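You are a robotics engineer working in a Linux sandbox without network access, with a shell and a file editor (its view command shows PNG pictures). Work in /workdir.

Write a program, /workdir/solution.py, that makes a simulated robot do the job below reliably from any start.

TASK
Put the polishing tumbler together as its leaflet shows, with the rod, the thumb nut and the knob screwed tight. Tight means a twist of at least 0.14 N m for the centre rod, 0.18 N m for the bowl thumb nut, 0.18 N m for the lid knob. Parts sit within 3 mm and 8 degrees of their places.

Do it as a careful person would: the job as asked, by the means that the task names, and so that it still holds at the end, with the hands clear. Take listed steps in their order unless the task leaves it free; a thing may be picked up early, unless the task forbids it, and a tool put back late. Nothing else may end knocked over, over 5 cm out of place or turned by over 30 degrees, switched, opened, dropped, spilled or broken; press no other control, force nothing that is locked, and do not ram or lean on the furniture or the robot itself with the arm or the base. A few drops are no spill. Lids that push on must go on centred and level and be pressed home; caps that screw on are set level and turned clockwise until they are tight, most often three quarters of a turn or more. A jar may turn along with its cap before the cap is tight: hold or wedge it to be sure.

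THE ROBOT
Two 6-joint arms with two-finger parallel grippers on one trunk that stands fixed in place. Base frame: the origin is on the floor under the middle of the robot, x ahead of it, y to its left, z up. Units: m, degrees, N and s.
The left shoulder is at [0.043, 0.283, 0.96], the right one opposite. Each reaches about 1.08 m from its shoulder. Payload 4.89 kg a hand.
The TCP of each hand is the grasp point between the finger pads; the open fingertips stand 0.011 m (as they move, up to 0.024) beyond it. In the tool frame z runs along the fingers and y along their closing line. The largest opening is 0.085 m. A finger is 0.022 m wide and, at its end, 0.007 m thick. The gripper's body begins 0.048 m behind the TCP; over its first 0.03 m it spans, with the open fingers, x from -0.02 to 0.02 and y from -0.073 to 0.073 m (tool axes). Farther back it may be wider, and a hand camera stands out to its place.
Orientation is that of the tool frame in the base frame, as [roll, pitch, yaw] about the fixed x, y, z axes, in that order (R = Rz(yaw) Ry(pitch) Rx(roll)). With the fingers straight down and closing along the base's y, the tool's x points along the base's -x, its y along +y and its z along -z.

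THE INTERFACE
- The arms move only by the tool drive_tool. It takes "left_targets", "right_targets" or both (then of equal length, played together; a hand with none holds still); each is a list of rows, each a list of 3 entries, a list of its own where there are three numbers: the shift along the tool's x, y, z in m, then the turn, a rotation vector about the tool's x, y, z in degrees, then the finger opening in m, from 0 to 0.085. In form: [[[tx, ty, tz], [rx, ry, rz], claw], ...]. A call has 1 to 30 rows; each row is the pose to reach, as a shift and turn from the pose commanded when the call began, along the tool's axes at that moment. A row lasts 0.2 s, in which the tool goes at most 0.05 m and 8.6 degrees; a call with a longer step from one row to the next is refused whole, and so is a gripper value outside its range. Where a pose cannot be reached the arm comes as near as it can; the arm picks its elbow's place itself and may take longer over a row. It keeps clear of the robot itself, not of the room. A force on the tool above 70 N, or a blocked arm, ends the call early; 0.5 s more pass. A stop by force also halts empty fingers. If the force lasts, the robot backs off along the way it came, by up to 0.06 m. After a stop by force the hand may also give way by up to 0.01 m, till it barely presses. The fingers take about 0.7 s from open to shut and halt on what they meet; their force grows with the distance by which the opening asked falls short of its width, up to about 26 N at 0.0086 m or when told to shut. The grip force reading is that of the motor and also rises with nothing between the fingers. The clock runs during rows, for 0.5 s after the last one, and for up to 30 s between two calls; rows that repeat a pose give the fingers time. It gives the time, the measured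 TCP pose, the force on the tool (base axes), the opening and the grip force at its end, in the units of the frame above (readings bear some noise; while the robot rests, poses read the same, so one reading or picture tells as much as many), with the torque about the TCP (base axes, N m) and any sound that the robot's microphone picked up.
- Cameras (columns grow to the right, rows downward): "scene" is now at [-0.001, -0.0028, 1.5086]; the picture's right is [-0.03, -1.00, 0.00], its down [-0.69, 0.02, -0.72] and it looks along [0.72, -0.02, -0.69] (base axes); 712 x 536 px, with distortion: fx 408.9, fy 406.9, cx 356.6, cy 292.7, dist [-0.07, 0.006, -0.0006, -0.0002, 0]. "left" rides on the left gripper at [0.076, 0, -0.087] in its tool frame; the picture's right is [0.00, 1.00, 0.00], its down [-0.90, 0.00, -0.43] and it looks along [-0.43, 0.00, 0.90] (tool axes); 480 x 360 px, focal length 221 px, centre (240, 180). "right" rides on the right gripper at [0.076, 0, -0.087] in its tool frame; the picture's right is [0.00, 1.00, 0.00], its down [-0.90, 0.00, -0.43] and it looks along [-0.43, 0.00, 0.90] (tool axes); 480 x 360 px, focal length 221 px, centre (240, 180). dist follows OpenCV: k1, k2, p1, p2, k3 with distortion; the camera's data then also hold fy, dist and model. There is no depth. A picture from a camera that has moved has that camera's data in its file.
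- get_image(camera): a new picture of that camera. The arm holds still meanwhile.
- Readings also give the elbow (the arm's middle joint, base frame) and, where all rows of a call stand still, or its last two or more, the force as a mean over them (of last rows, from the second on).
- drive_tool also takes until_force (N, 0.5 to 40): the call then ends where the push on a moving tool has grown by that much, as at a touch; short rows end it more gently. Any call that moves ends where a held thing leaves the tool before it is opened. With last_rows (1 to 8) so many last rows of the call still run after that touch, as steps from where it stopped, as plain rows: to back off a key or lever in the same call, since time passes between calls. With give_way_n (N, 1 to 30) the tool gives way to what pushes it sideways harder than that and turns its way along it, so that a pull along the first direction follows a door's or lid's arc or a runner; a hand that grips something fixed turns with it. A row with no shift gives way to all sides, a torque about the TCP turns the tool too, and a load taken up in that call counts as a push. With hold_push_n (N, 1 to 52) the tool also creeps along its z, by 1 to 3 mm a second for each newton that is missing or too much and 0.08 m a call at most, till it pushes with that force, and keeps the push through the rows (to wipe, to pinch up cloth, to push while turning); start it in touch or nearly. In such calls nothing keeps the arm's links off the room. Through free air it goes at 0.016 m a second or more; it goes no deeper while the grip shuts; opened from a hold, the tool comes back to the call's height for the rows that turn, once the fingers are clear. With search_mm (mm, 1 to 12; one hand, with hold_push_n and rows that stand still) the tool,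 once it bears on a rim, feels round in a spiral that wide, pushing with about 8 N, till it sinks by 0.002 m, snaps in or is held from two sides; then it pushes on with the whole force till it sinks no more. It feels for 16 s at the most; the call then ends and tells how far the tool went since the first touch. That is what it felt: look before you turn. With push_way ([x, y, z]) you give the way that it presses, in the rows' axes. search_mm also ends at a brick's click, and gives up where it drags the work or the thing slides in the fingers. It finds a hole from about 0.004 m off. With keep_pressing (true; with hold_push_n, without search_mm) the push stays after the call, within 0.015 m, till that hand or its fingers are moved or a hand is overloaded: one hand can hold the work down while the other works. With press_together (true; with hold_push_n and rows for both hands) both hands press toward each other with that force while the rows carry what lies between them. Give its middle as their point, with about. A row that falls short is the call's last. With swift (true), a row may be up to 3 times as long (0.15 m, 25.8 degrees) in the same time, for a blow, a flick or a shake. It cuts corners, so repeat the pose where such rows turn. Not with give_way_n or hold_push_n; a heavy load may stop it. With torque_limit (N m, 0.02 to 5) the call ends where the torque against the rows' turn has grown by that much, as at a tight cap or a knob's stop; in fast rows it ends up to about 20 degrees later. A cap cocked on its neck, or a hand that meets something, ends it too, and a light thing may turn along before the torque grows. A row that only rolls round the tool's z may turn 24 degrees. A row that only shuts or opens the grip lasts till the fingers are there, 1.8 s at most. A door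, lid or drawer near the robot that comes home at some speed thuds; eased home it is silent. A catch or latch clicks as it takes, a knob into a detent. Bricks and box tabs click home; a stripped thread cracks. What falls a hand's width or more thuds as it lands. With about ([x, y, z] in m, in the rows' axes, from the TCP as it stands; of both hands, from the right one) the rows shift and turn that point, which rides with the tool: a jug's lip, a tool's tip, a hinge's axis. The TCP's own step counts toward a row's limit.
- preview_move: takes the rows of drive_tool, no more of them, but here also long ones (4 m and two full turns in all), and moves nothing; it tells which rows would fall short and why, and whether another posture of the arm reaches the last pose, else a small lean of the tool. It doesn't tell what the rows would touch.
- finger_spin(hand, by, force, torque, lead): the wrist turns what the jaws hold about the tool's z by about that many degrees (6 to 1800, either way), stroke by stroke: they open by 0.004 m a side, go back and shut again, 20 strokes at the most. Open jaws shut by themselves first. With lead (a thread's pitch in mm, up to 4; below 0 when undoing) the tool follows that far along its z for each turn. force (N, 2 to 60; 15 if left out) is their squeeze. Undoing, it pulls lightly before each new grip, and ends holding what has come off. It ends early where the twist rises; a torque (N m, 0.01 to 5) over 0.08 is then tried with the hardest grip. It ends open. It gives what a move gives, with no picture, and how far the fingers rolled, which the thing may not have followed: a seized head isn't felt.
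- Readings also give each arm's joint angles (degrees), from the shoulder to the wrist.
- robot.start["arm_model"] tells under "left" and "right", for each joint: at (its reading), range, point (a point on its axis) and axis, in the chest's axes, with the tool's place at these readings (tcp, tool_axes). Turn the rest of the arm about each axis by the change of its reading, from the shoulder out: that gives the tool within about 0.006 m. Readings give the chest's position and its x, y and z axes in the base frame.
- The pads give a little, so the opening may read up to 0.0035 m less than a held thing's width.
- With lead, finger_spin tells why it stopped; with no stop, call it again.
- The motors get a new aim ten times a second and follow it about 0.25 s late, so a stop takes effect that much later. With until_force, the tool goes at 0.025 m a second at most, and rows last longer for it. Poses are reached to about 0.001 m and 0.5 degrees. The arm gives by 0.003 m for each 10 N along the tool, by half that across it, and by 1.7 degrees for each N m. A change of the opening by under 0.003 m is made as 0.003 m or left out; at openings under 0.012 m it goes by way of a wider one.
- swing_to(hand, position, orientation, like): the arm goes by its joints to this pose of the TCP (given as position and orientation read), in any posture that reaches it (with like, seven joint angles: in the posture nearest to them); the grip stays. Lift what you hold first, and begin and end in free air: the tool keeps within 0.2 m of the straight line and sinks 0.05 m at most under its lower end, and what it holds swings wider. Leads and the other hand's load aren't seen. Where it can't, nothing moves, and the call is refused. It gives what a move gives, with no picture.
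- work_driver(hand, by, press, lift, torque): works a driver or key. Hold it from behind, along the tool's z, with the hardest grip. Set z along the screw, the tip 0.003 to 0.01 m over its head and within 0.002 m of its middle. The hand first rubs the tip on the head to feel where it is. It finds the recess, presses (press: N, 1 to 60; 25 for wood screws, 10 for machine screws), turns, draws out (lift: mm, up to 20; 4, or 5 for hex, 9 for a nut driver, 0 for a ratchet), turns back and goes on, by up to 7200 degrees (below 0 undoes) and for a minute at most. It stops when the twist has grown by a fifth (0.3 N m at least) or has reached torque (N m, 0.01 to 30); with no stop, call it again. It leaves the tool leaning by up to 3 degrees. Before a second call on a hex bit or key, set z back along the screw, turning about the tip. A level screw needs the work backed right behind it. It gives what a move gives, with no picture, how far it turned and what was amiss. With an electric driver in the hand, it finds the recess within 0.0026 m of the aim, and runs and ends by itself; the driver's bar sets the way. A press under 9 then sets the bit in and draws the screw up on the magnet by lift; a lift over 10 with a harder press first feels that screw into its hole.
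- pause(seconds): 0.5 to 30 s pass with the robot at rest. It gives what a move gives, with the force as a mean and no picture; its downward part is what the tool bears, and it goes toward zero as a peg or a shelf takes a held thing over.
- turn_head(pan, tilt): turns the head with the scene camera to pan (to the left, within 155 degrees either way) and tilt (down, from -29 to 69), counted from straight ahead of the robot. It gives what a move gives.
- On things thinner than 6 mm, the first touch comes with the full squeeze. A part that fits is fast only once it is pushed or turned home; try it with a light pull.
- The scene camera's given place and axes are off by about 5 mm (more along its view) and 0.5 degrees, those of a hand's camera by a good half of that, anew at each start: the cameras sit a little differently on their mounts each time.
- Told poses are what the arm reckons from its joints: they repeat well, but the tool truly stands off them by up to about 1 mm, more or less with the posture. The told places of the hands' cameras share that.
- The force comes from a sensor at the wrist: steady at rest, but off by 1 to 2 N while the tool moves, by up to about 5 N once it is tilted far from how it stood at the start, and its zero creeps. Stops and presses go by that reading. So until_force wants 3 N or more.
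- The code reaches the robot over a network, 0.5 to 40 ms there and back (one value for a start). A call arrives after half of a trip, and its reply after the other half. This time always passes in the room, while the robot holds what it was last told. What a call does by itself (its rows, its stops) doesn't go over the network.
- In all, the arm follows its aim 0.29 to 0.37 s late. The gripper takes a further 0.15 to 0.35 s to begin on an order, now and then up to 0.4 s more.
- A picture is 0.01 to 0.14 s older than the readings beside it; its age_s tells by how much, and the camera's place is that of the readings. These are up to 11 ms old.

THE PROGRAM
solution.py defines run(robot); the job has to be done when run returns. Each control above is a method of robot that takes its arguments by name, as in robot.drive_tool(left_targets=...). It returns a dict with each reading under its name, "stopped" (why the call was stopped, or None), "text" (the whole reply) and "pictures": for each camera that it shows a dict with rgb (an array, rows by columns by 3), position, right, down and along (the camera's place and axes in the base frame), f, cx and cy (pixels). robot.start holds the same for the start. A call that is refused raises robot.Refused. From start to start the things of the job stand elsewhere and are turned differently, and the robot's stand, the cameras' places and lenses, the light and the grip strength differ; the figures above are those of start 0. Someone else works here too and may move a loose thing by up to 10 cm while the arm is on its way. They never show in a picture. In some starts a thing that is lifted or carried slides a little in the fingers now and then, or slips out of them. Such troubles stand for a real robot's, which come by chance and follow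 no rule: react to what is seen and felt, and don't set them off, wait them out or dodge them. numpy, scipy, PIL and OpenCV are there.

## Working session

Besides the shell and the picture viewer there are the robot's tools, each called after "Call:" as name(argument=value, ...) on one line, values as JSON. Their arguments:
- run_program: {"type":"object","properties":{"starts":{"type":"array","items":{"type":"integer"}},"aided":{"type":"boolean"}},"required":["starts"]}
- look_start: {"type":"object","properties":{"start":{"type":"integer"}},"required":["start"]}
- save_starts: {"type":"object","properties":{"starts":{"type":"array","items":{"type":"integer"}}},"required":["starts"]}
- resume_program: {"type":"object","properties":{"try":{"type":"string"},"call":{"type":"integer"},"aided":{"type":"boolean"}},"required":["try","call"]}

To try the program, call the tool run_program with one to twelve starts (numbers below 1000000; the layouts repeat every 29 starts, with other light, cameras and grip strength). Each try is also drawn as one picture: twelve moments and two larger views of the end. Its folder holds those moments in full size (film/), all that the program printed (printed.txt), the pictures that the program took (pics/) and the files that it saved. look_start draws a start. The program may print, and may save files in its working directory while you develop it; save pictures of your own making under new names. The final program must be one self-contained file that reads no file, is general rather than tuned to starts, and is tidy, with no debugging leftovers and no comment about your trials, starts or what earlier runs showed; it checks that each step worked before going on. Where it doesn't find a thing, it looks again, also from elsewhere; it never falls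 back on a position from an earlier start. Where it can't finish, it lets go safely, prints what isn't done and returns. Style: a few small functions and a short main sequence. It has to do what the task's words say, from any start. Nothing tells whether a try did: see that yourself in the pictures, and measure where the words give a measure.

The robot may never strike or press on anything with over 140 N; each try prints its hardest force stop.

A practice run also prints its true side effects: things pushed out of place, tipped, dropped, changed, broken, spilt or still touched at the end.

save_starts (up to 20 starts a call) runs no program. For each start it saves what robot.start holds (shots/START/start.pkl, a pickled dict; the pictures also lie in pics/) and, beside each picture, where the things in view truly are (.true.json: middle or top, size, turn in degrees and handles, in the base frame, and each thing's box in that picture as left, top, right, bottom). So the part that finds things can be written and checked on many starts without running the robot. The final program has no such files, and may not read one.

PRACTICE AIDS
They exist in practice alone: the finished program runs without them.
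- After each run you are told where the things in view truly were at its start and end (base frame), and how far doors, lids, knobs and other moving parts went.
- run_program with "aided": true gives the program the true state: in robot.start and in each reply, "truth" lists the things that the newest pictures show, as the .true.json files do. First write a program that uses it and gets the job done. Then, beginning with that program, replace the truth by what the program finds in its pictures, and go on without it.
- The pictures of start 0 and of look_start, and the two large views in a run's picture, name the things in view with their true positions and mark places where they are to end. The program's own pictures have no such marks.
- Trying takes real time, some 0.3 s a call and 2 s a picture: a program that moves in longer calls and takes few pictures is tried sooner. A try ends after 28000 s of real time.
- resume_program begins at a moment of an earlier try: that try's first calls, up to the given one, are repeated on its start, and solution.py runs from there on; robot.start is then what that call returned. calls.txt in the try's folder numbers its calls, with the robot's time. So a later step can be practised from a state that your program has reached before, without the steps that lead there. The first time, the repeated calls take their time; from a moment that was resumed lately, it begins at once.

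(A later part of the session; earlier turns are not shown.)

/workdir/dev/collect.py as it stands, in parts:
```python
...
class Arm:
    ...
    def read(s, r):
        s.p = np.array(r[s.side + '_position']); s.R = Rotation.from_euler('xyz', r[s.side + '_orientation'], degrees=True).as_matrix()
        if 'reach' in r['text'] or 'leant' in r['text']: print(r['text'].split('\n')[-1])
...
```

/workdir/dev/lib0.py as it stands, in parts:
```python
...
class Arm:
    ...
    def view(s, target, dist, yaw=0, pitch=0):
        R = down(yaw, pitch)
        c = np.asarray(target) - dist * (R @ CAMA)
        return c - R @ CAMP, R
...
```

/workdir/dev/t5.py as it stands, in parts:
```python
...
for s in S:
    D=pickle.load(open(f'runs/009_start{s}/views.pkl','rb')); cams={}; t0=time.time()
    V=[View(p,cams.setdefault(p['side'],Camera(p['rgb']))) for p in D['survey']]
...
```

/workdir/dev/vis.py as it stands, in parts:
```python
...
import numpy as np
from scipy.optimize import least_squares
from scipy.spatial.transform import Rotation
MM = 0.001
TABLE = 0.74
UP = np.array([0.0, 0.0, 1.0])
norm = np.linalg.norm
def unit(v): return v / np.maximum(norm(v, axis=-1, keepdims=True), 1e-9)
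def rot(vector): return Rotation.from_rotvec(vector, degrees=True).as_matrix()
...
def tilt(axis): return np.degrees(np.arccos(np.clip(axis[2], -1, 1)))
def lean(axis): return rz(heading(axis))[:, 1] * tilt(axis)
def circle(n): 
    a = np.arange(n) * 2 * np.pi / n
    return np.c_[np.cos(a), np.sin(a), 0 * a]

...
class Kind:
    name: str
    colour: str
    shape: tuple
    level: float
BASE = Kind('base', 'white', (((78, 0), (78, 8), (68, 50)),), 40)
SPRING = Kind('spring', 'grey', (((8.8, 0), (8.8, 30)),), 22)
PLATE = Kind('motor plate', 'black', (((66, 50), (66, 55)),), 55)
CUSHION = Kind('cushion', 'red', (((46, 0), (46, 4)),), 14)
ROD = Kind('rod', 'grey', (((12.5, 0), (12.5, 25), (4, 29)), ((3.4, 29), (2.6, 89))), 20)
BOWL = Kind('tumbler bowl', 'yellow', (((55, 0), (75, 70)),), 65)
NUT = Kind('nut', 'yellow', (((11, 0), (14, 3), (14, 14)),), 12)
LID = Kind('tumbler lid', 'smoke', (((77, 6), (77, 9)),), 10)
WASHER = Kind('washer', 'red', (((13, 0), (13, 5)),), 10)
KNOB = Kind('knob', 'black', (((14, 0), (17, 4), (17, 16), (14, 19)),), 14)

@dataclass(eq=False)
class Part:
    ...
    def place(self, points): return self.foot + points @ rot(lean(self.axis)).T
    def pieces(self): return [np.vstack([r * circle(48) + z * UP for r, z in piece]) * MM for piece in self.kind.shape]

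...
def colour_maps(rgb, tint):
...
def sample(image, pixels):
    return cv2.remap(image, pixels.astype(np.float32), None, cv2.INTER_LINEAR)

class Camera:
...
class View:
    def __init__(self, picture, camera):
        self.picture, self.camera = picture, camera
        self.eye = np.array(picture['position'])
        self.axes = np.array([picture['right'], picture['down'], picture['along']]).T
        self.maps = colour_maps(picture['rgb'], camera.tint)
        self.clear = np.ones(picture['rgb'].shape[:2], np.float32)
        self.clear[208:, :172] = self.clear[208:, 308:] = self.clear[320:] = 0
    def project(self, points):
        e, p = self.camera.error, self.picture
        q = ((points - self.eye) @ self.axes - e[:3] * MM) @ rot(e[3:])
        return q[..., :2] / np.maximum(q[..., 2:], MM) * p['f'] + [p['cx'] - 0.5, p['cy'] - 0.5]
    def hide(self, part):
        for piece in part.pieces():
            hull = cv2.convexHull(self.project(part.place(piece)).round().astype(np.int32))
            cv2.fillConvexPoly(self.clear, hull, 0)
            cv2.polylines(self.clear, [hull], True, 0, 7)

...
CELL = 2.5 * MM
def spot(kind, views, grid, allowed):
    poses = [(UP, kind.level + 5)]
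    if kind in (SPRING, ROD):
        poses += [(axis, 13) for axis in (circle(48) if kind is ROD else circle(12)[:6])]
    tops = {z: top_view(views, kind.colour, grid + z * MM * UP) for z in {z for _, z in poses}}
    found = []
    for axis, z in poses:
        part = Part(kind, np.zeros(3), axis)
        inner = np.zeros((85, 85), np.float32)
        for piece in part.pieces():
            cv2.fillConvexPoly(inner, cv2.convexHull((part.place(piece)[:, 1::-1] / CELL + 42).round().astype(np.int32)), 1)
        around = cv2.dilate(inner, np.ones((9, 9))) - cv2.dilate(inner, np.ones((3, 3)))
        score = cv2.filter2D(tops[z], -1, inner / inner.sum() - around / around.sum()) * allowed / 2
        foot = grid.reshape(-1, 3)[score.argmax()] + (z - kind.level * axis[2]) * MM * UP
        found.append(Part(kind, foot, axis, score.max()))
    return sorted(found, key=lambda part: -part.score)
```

View /workdir/pics/m.png

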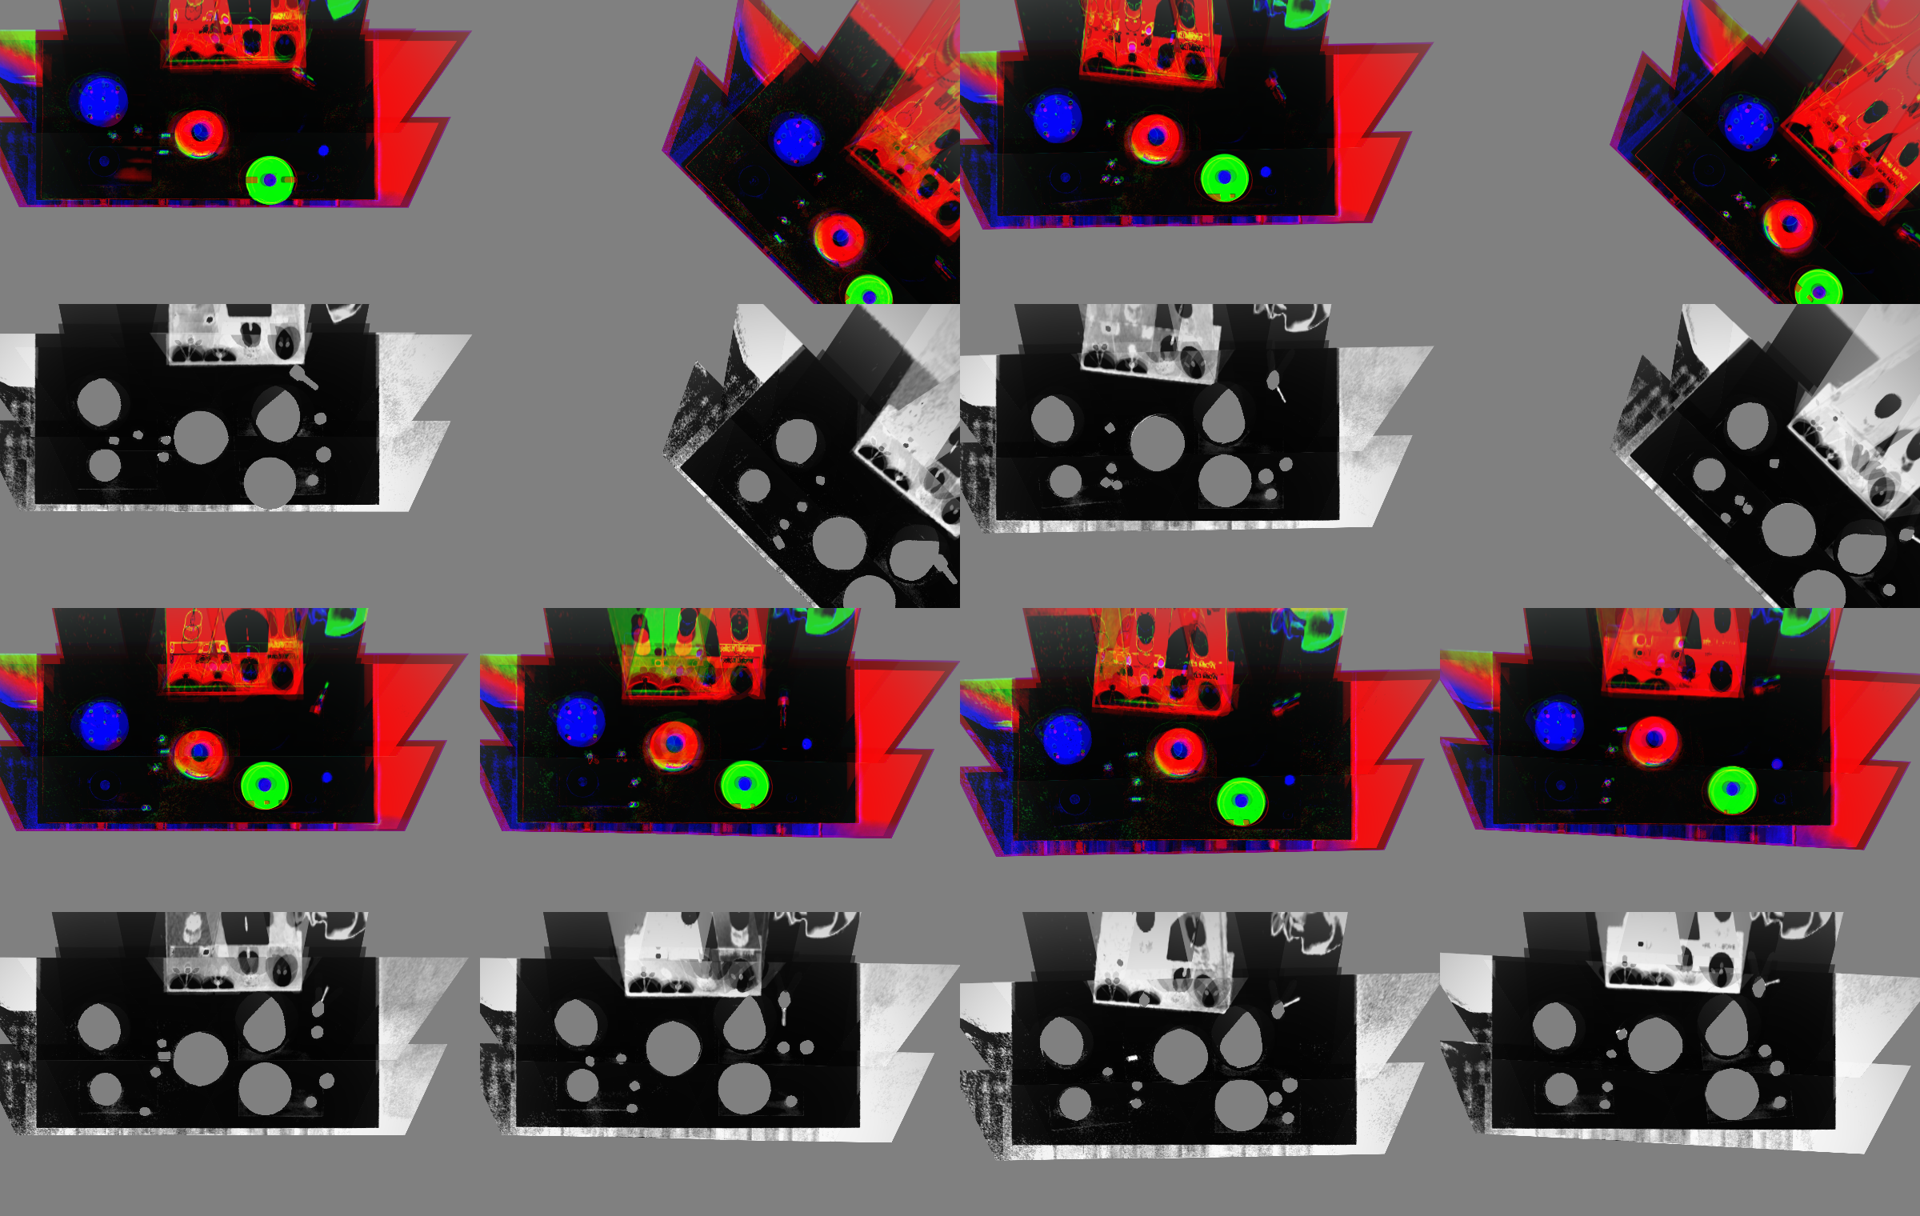

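```bash
cd /workdir && cat >> dev/vis.py <<'EOF'

def outline(part, view):
    """Points of the part, in its own frame, that lie on its outline in a view, with the outline's normals."""
    points, normals = [], []
    for piece in part.pieces():
        pixels = view.project(part.place(piece))
        hull = cv2.convexHull(pixels.astype(np.float32), returnPoints=False)[:, 0]
        hull = np.r_[hull, hull[0]]
        sides = np.diff(pixels[hull], axis=0)
        way = np.r_[0, norm(sides, axis=1).cumsum()]
        at = np.linspace(0, way[-1], 60, endpoint=False)
        points.append(np.transpose([np.interp(at, way, c) for c in piece[hull].T]))
        normals.append(unit(sides[np.searchsorted(way, at, 'right') - 1, ::-1] * [1, -1]))
    return np.vstack(points), np.vstack(normals)
def edges(part, view, reach):
    points, normals = outline(part, view)
    steps = np.arange(-reach, reach + 0.1, 0.25)
    lines = view.project(part.place(points))[:, None] + steps[:, None] * normals[:, None]
    clear = sample(view.clear, lines)
    at = (sample(view.maps[part.kind.colour], lines) * clear).cumsum(axis=1).argmax(axis=1)
    rows = np.arange(len(at))
    seen = clear[:, len(steps) // 2] > 0.99
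    found = seen & (at > 2) & (at < len(steps) - 5) & (clear[rows, np.minimum(at + 4, len(steps) - 1)] > 0.99)
    return view, points[found], normals[found], (lines[rows, at] + normals / 8)[found], seen.sum()
def fit(part, views, free=5, calibrate=False, reaches=(10, 7, 5, 4, 3)):
    camera = views[0].camera
    middle = part.kind.level * MM
    def posed(x):
        axis = rot(lean(part.axis)) @ rot([*x[3:5] * 4, 0]) @ UP
        if calibrate: camera.error = x[6:] * [1, 1, 1, 0.1, 0.1, 0.1]
        return replace(part, foot=part.foot + x[:3] * MM + middle * (part.axis - axis), axis=axis)
    def misfit(x):
        moved = posed(x)
        return np.concatenate([((view.project(moved.place(points)) - pixels) * normals).sum(axis=1) + x[5] * 0.1 for view, points, normals, pixels, _ in matches])
    x, loose = np.zeros(12), np.r_[np.arange(5) < free, 1, [calibrate] * 6]
    for reach in reaches:
        matches = [edges(posed(x), view, reach) for view in views]
        x = least_squares(lambda x: np.r_[misfit(x * loose), 0.05 * x[:5], 0.3*x[5:]], x, loss='soft_l1' if reach>5 else 'cauchy', f_scale=reach / 4, max_nfev=5).x * loose
    return replace(posed(x), score=(abs(misfit(x)) < 1.5).sum() / max(sum(m[4] for m in matches), 40)), x[5]*.1
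EOF
cat > dev/t6.py <<'EOF'
import sys,pickle,time; sys.path.insert(0,'dev')
from vis import *
from PIL import Image
np.set_printoptions(suppress=True,linewidth=220,precision=1)
S=(29,31,32,4,34,36,37,42); res={}; crops={}
KS=(BOWL,PLATE,BASE,LID,CUSHION,WASHER,NUT,KNOB,ROD,SPRING)
def kind(t): return [k for k in KS if k.name in t['name']][-1]
def draw(v,p,half):
    im=cv2.resize(v.picture['rgb'],None,fx=4,fy=4,interpolation=cv2.INTER_CUBIC)
    for u in v.project(p.place(outline(p,v)[0])): cv2.circle(im,tuple(((u+.5)*4).astype(int)),max(1,half//30),(0,255,255),-1)
    for u in edges(p,v,3)[3]: cv2.circle(im,tuple(((u+.5)*4).astype(int)),max(1,half//30),(255,0,255),-1)
    u,w=(v.project(p.foot+p.axis*p.kind.shape[-1][-1][1]*MM/2)*4).astype(int); h=half*4
    return np.array(Image.fromarray(im).crop((u-h,w-h,u+h,w+h)).resize((240,240),Image.LANCZOS))
for s in S:
    D=pickle.load(open(f'runs/009_start{s}/views.pkl','rb')); cams={}; t0=time.time()
    V=[View(p,cams.setdefault(p['side'],Camera(p['rgb']))) for p in D['survey']]
    def near(t,V):
        X,Y=np.mgrid[-.13:.13:CELL,-.13:.13:CELL]; G=np.dstack([X+t['centre'][0],Y+t['centre'][1],0*X+TABLE])
        H=spot(kind(t),V,G,np.hypot(X,Y)<(0.06 if 'rod' in t['name'] else 0.022))
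        return [h for h in H if h.axis[2]>.5][:1]+[h for h in H if h.axis[2]<.5][:1]
    known=[near(t,V)[-1 if t['tilt']>60 else 0] for t,_ in D['close']]
    for side,(t,P) in D['cal'].items():
        W=[View(p,cams[side]) for p in P]; p,d=fit(near(t,W)[0],W,3,True); print(s,side,cams[side].error*[1,1,1,10,10,10],round(p.score,2),round(d,2))
    for i,(t,P) in enumerate(D['close']):
        W=[View(p,cams[p['side']]) for p in P]; k=kind(t)
        for j,o in enumerate(known):
            if j!=i: [v.hide(o) for v in W]
        F=sorted([fit(h,W) for h in near(t,W)],key=lambda f:-f[0].score); p,d=F[0]; tl=tilt(p.axis)
        if tl<17: p,d=fit(replace(p,axis=UP,foot=p.foot+(p.axis-UP)*k.level*MM),W,3)
        c=p.foot+p.axis*{PLATE:89,BASE:62,LID:25}.get(k,k.shape[-1][-1][1])*MM/2
        key=k.name+(' tilted' if t['tilt']>10 else '')
        res.setdefault(key,[]).append([*(c-t['centre'])*1000,tl-t['tilt'],p.score*10,d,F[-1][0].score*10])
        crops.setdefault(key,[]).extend(draw(v,p,int(k.shape[0][-1][0]*1.4+15) if k is not ROD else 70) for v in W)
for k,r in res.items():
    r=np.array(r); print('%-14s'%k,len(r),'mean',r.mean(0),'sd',r.std(0)[:4],'max',abs(r).max(0)[:4],'minscore',r[:,4].min().round(1))
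pickle.dump((res,crops),open('/tmp/crops.pkl','wb'))
rows=[crops['spring'][:8],crops['spring tilted'][:8],crops['rod'][:8],crops['base'][:8],crops['tumbler bowl'][:2]+crops['tumbler lid'][:2]+crops['motor plate'][:2]+crops['nut tilted'][:2]]
Image.fromarray(np.vstack([np.hstack(r) for r in rows])).save('pics/m.png')
EOF
time python3 dev/t6.py
```

```text
29 left [ 1.4 -1.3  1.6 -0.9 -6.8  0.6] 1.0 0.03
29 right [ 0.9  0.1 -0.3 -4.2 -6.5 -0.8] 0.89 -0.34
31 right [-4.6 -0.7 -3.8 -1.9  3.8 -0.2] 1.0 0.08
32 left [-1.   1.3  0.3  1.2 -0.4 -0.3] 1.0 0.18
32 right [-3.3  2.3 -2.6 -0.8  0.3  5. ] 0.94 -0.56
4 right [-2.2 -2.2 -0.8  1.3 -0.5  4.6] 1.0 0.0
34 left [ 0.4 -0.9 -2.5 -1.9 -1.3 -0.4] 1.0 -0.04
34 right [-1.4  2.3 -2.7 -0.1  0.1  1.7] 0.94 -0.83
36 left [-0.3 -1.4 -1.3  1.  -0.6 -0.7] 1.0 0.16
36 right [ 1.5 -1.6  0.1 -0.6 -0.4 -4.9] 0.95 -0.53
37 left [-0.9  1.1  1.1 -0.6 -0.5  0.4] 1.0 0.06
37 right [0.1 1.4 2.6 0.7 0.1 2.1] 0.94 -0.89
42 left [-0.1 -0.4  2.4  0.1 -0.3  0.6] 1.0 0.07
42 right [-0.2 -0.1  4.8 -0.5 -2.7 -1.1] 0.92 -0.68
cushion        8 mean [-0.3 -0.1  0.1  0.8  9.9 -0.  10. ] sd [0.4 0.7 0.5 0.3] max [0.7 1.5 1.1 1.3] minscore 9.4
motor plate    8 mean [-0.3  0.2 -1.2  0.8  9.4 -0.4  9.3] sd [0.6 0.7 1.1 0.5] max [1.2 1.4 2.4 1.9] minscore 8.9
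spring tilted  7 mean [ -2.1   1.    3.7 -22.4   5.   -1.    4.5] sd [ 2.3  1.3  2.6 29.1] max [ 6.2  3.7  8.5 74.3] minscore 2.8
spring         25 mean [-0.5  0.1 -0.2  5.7  7.7 -0.5  4.2] sd [0.5 0.7 0.9 3.3] max [ 1.6  1.3  2.1 11.9] minscore 6.7
base           16 mean [-3.5  0.2  4.5  0.3  0.4 -0.   0.4] sd [2.6 4.6 2.1 1. ] max [ 7.5 10.   5.9  3.6] minscore 0.0
tumbler lid    8 mean [ 0.2 -0.3  0.2  1.9  8.4 -1.2  9.1] sd [0.4 0.5 1.5 0.5] max [0.7 1.  3.2 2.6] minscore 6.2
washer         8 mean [-0.4 -0.1  2.2  3.1 10.  -0.1 10. ] sd [0.5 0.3 1.  1.3] max [1.1 0.5 4.  5. ] minscore 9.9
knob           6 mean [-1.   0.1  1.  12.5  8.  -1.2  8. ] sd [0.5 0.4 1.4 8.4] max [ 1.6  0.6  3.8 25. ] minscore 7.5
nut            7 mean [-0.3 -0.2  2.1 10.3  9.6 -1.2  9.8] sd [0.7 0.6 1.2 4.5] max [ 1.7  1.3  4.  20.9] minscore 8.9
rod tilted     8 mean [ 0.6 -0.3  2.1 -1.1  6.6 -0.4  2.6] sd [3.  1.  2.2 2.5] max [6.9 2.5 5.1 5.8] minscore 6.0
tumbler bowl   8 mean [-0.4 -0.7  0.8  1.9  8.5  0.9  8.5] sd [0.3 0.6 1.2 0.5] max [0.8 1.5 2.1 2.7] minscore 7.2
nut tilted     1 mean [ -0.2  -1.6   3.3 -20.4   7.8  -1.3   8.7] sd [0. 0. 0. 0.] max [ 0.2  1.6  3.3 20.4] minscore 7.8
knob tilted    2 mean [  0.8   0.6   1.3 -15.    6.8  -1.3   6.9] sd [0.3 0.2 1.2 2.5] max [ 1.2  0.8  2.5 17.5] minscore 6.1Traceback (most recent call last):
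  File "/workdir/dev/t6.py", line 37, in <module>
    rows=[crops['spring'][:8],crops['spring tilted'][:8],crops['rod'][:8],crops['base'][:8],crops['tumbler bowl'][:2]+crops['tumbler lid'][:2]+crops['motor plate'][:2]+crops['nut tilted'][:2]]
                                                         ~~~~~^^^^^^^
KeyError: 'rod'

real	0m28.864s
user	0m29.205s
sys	0m0.459s
```

View /workdir/pics/m.png

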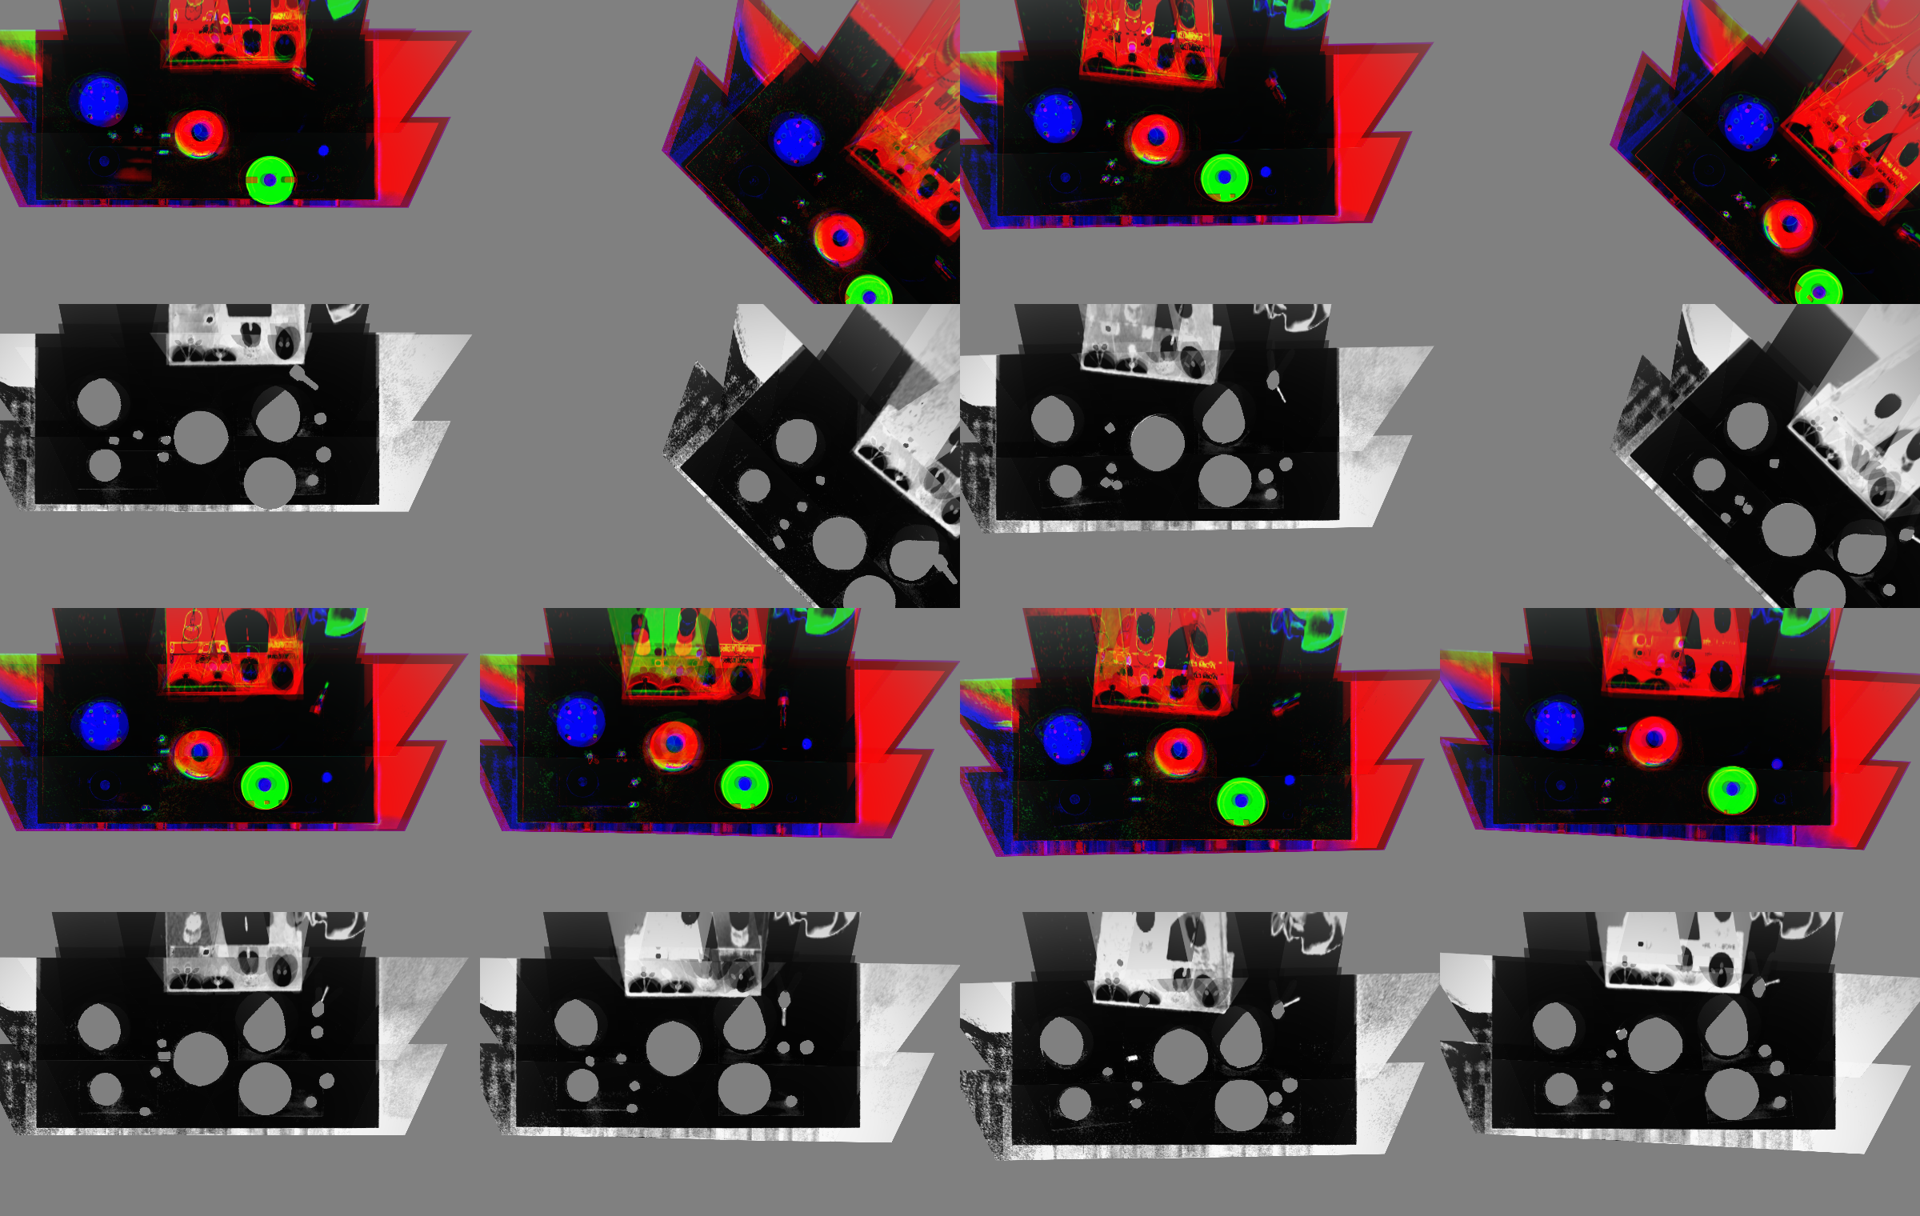

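```bash
cd /workdir && sed -i "s/crops\['rod'\]/crops['rod tilted']/; s/if j!=i:/if j!=i and not (k is BASE and o.kind is BASE):/" dev/t6.py && python3 dev/t6.py | grep base
```

```text
base           16 mean [-0.8 -0.   3.2  3.1  6.1  0.3  6.3] sd [0.8 0.9 2.5 1.5] max [2.3 1.9 7.  5.7] minscore 2.4
```

View /workdir/pics/m.png

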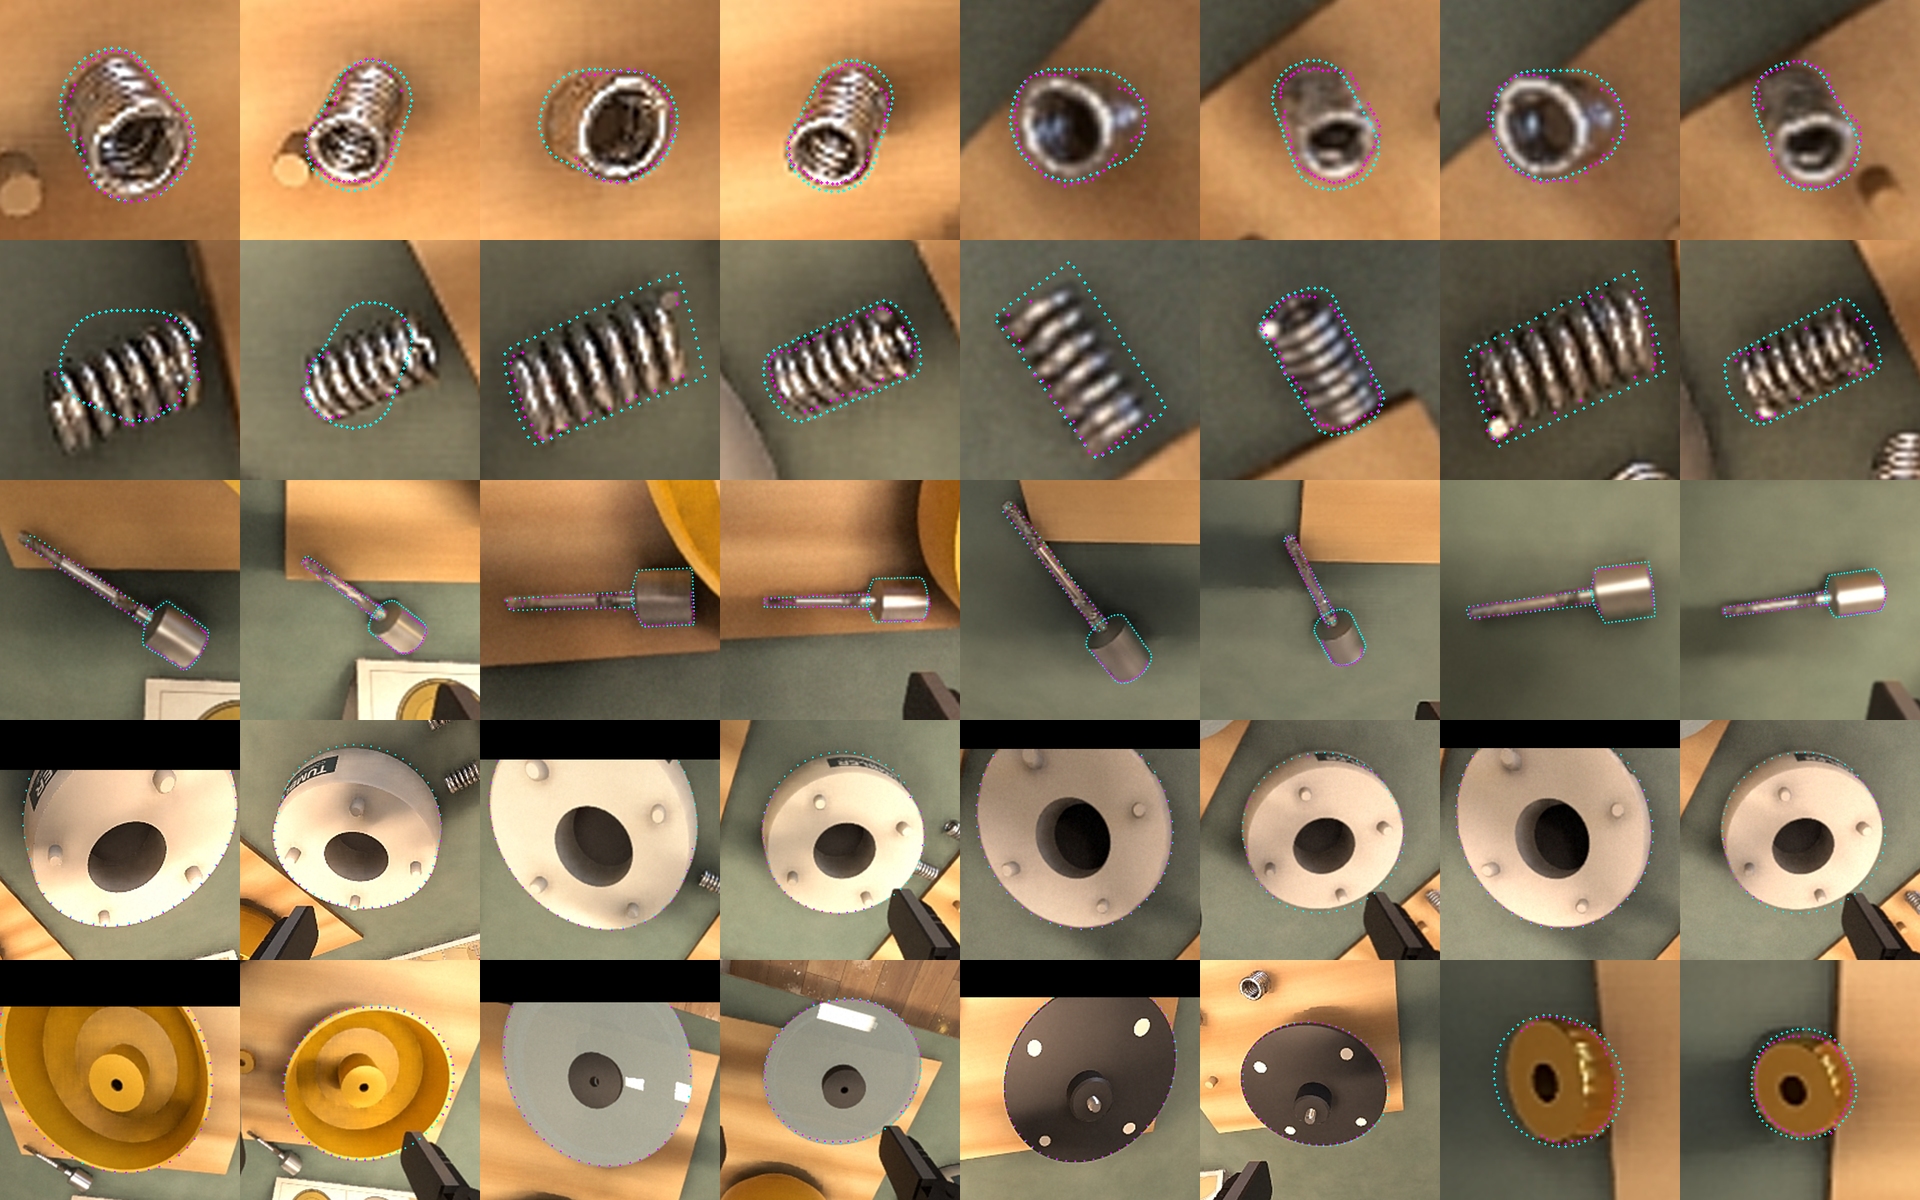

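```bash
cd /workdir && python3 - <<'EOF'
s=open('dev/vis.py').read()
s=s[:s.index('def outline')]
s=s.replace("    level: float\n","    level: float\n    rims: tuple = ()\n")
a=s.index('BASE = Kind'); b=s.index('@dataclass(eq=False)')
s=s[:a]+'''BASE = Kind('base', 'white', (((77, 0), (78, 8), (75, 30), (66, 50)),), 40, ((28, 50),))
SPRING = Kind('spring', 'grey', (((8.5, 1), (8.5, 29)),), 22)
PLATE = Kind('motor plate', 'black', (((66, 50), (66, 55)),), 55)
CUSHION = Kind('cushion', 'red', (((46, 0), (46, 4)),), 4)
ROD = Kind('rod', 'grey', (((12.5, 0), (12.5, 25), (4, 29)), ((3.4, 29), (2.6, 89))), 20)
BOWL = Kind('tumbler bowl', 'yellow', (((50, 0), (70, 25), (75, 70)),), 65, ((4.6, 52),))
NUT = Kind('nut', 'yellow', (((13.5, 3), (13.5, 14)),), 10, ((4.1, 14),))
LID = Kind('tumbler lid', 'smoke', (((77, 6), (77, 9)),), 10, ((3.6, 25),))
WASHER = Kind('washer', 'red', (((13, 0), (13, 5)),), 4)
KNOB = Kind('knob', 'black', (((16.5, 4), (16.5, 16), (14, 19)),), 12, ((14, 19),))

'''+s[b:]
s=s.replace("poses = [(UP, kind.level + 5)]","poses = [(UP, max(kind.level + 5, 14))]")
s=s.replace("        self.maps = colour_maps(picture['rgb'], camera.tint)\n","        self.maps = colour_maps(picture['rgb'], camera.tint)\n        self.maps['grey'] = cv2.morphologyEx(self.maps['grey'], cv2.MORPH_CLOSE, np.ones((3, 3)))\n        self.rgb = cv2.GaussianBlur(picture['rgb'].astype(np.float32), (0, 0), 0.7)\n")
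s+='''def outline(part, view, rims=()):
    """Points of the part, in its own frame, that lie on its outline in a view, with the outline's normals."""
    points, normals = [], []
    for piece in part.pieces() + [(r * circle(48) + z * UP) * MM for r, z in rims]:
        pixels = view.project(part.place(piece))
        hull = cv2.convexHull(pixels.astype(np.float32), returnPoints=False)[:, 0]
        hull = np.r_[hull, hull[0]]
        sides = np.diff(pixels[hull], axis=0)
        way = np.r_[0, norm(sides, axis=1).cumsum()]
        at = np.linspace(0, way[-1], int(np.clip(way[-1] / 2, 24, 100)), endpoint=False)
        points.append(np.transpose([np.interp(at, way, c) for c in piece[hull].T]))
        normals.append(unit(sides[np.searchsorted(way, at, 'right') - 1, ::-1] * [1, -1]))
    return np.vstack(points), np.vstack(normals)
def edges(part, view, reach, sharp=False):
    points, normals = outline(part, view, part.kind.rims if sharp else ())
    steps = np.arange(-reach, reach + 0.1, 0.25)
    lines = view.project(part.place(points))[:, None] + steps[:, None] * normals[:, None]
    clear = sample(view.clear, lines)
    if sharp:
        strength = norm(gaussian_filter1d(sample(view.rgb, lines), 2, axis=1, order=1, mode='nearest'), axis=2) - 0.6
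    else:
        strength = (sample(view.maps[part.kind.colour], lines) * clear).cumsum(axis=1)
    at = strength.argmax(axis=1)
    rows = np.arange(len(at))
    seen = clear[:, len(steps) // 2] > 0.99
    found = seen & (strength.max(axis=1) > 0) & (at > 3) & (at < len(steps) - 4) & (clear[rows, np.minimum(at + 4, len(steps) - 1)] > 0.99)
    return view, points[found], normals[found], lines[rows, at][found], seen.sum()
def fit(part, views, free=5, calibrate=False, reaches=(10, 7, 5, 4.5, 3.5, 3, 2.5)):
    camera = views[0].camera
    middle = part.kind.level * MM
    def posed(x):
        axis = rot(lean(part.axis)) @ rot([*x[3:5] * 4, 0]) @ UP
        if calibrate: camera.error = x[6:] * [1, 1, 1, 0.1, 0.1, 0.1]
        return replace(part, foot=part.foot + x[:3] * MM + middle * (part.axis - axis), axis=axis)
    def misfit(x):
        moved = posed(x)
        return np.concatenate([((view.project(moved.place(points)) - pixels) * normals).sum(axis=1) + x[5] * 0.1 for view, points, normals, pixels, _ in matches])
    x, loose = np.zeros(12), np.r_[np.arange(5) < free, 1, [calibrate] * 6]
    for reach in reaches:
        matches = [edges(posed(x), view, reach, reach < 5 and part.kind.colour != 'grey') for view in views]
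        x = least_squares(lambda x: np.r_[misfit(x * loose), 0.05 * x[:5], 0.3*x[5:]], x, loss='soft_l1' if reach>5 else 'cauchy', f_scale=reach / 4, max_nfev=5).x * loose
    return replace(posed(x), score=np.exp(-misfit(x)**2/2).sum() / max(sum(m[4] for m in matches), 40)), x[5]*.1
'''
s=s.replace("from scipy.optimize","from scipy.ndimage import gaussian_filter1d\nfrom scipy.optimize")
open('dev/vis.py','w').write(s)
s=open('dev/t6.py').read()
s=s.replace("outline(p,v)[0]","outline(p,v,p.kind.rims)[0]").replace("edges(p,v,3)","edges(p,v,3,p.kind.colour!='grey')").replace("{PLATE:89,","{SPRING:30,PLATE:89,")
s=s.replace("rows=[crops['spring'][:8],","rows=[crops['knob'][:4]+crops['knob tilted'][:4],").replace("crops['rod tilted'][:8]","crops['nut'][:8]")
open('dev/t6.py','w').write(s)
EOF
python3 dev/t6.py
```

```text
29 left [ 1.6 -1.1  1.5 -1.1 -7.3  1.6] 0.96 0.01
29 right [-1.   1.4  2.3  0.1 -0.7 -4.2] 0.95 -0.2
31 right [-5.3 -0.1 -3.8 -0.9  6.5 -3.7] 0.93 -0.0
32 left [-0.9  1.6  0.2  1.1 -0.4 -0.7] 0.95 0.11
32 right [-3.5  2.6  0.3  1.5  2.2  1.1] 0.92 -0.02
4 right [-2.1 -2.  -0.4  1.8 -0.5  3.3] 0.94 -0.07
34 left [ 3.  -2.3 -4.2 -6.7 -8.9  3.8] 0.95 0.01
34 right [-1.2  2.4  0.1  2.1  0.7 -1.1] 0.93 -0.13
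36 left [-0.1 -1.2 -1.4  0.8 -1.  -0.6] 0.94 0.04
36 right [ 1.7 -1.3  2.4  1.1  0.5 -8.6] 0.92 -0.04
37 left [-0.6  1.9  1.   0.6 -1.2  0.4] 0.96 -0.0
37 right [-0.2  2.5  5.1  4.5  2.2 -1.3] 0.94 -0.24
42 left [ 0.  -0.4  2.4 -0.4 -0.8  1.4] 0.95 -0.06
42 right [ 1.  -0.5  7.5  0.3 -4.8 -3.1] 0.91 -0.15
cushion        8 mean [-0.1 -0.1  0.9  0.8  8.8 -0.2  8.9] sd [0.5 0.6 0.7 0.5] max [1.1 1.2 1.8 1.5] minscore 7.6
motor plate    8 mean [-0.3 -0.2  0.5  0.8  8.9 -0.1  9.1] sd [0.5 0.7 1.1 0.6] max [1.2 1.6 2.  2. ] minscore 7.6
spring tilted  7 mean [-1.2  0.9  2.9 -6.3  4.4 -0.9  3.5] sd [ 2.4  2.2  4.3 20.7] max [ 6.9  5.7 11.8 55.1] minscore 3.2
spring         25 mean [-0.4  0.1  0.8  5.2  6.3 -0.1  3.9] sd [0.6 0.8 1.2 3.2] max [ 1.8  1.4  3.3 10.8] minscore 5.1
base           16 mean [-0.  -0.2  2.4  4.7  6.6 -0.3  4.8] sd [0.7 1.  2.6 3.9] max [ 1.2  2.2  8.1 15.8] minscore 4.7
tumbler lid    8 mean [ 0.3  0.2  1.1  0.7  8.7 -0.1  8.6] sd [0.6 0.5 0.4 1. ] max [1.1 0.9 1.9 3.1] minscore 8.0
washer         8 mean [ 0.5  0.1  1.1 14.5  8.6 -0.1  9.1] sd [0.7 0.5 1.7 2.2] max [ 1.6  0.8  4.  20. ] minscore 7.6
knob           6 mean [ 0.1 -0.1  1.5  7.3  6.8 -0.4  7.1] sd [0.7 0.6 0.5 5.4] max [ 1.4  1.1  2.1 19.2] minscore 5.9
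nut            7 mean [ 0.3 -0.1  0.7  7.3  7.8 -0.2  7.8] sd [1.  1.  1.5 7.5] max [ 1.8  2.   3.4 23.9] minscore 6.7
rod tilted     8 mean [ 2.4 -0.3  1.3 -1.9  5.4 -0.5  1.9] sd [3.9 1.1 1.7 1.6] max [10.4  2.   4.1  4.1] minscore 4.5
tumbler bowl   8 mean [ 0.3 -0.4 -1.1  2.8  7.5 -0.1  7.3] sd [0.7 1.2 1.8 0.9] max [1.7 3.  4.2 3.7] minscore 5.8
nut tilted     1 mean [  1.5  -1.6   0.1 -14.7   6.   -0.5   6. ] sd [0. 0. 0. 0.] max [ 1.5  1.6  0.1 14.7] minscore 6.0
knob tilted    2 mean [  1.5   0.3   0.1 -12.2   5.5  -0.1   5.7] sd [0.1 0.1 0.  9.8] max [ 1.6  0.5  0.1 22. ] minscore 5.0
```

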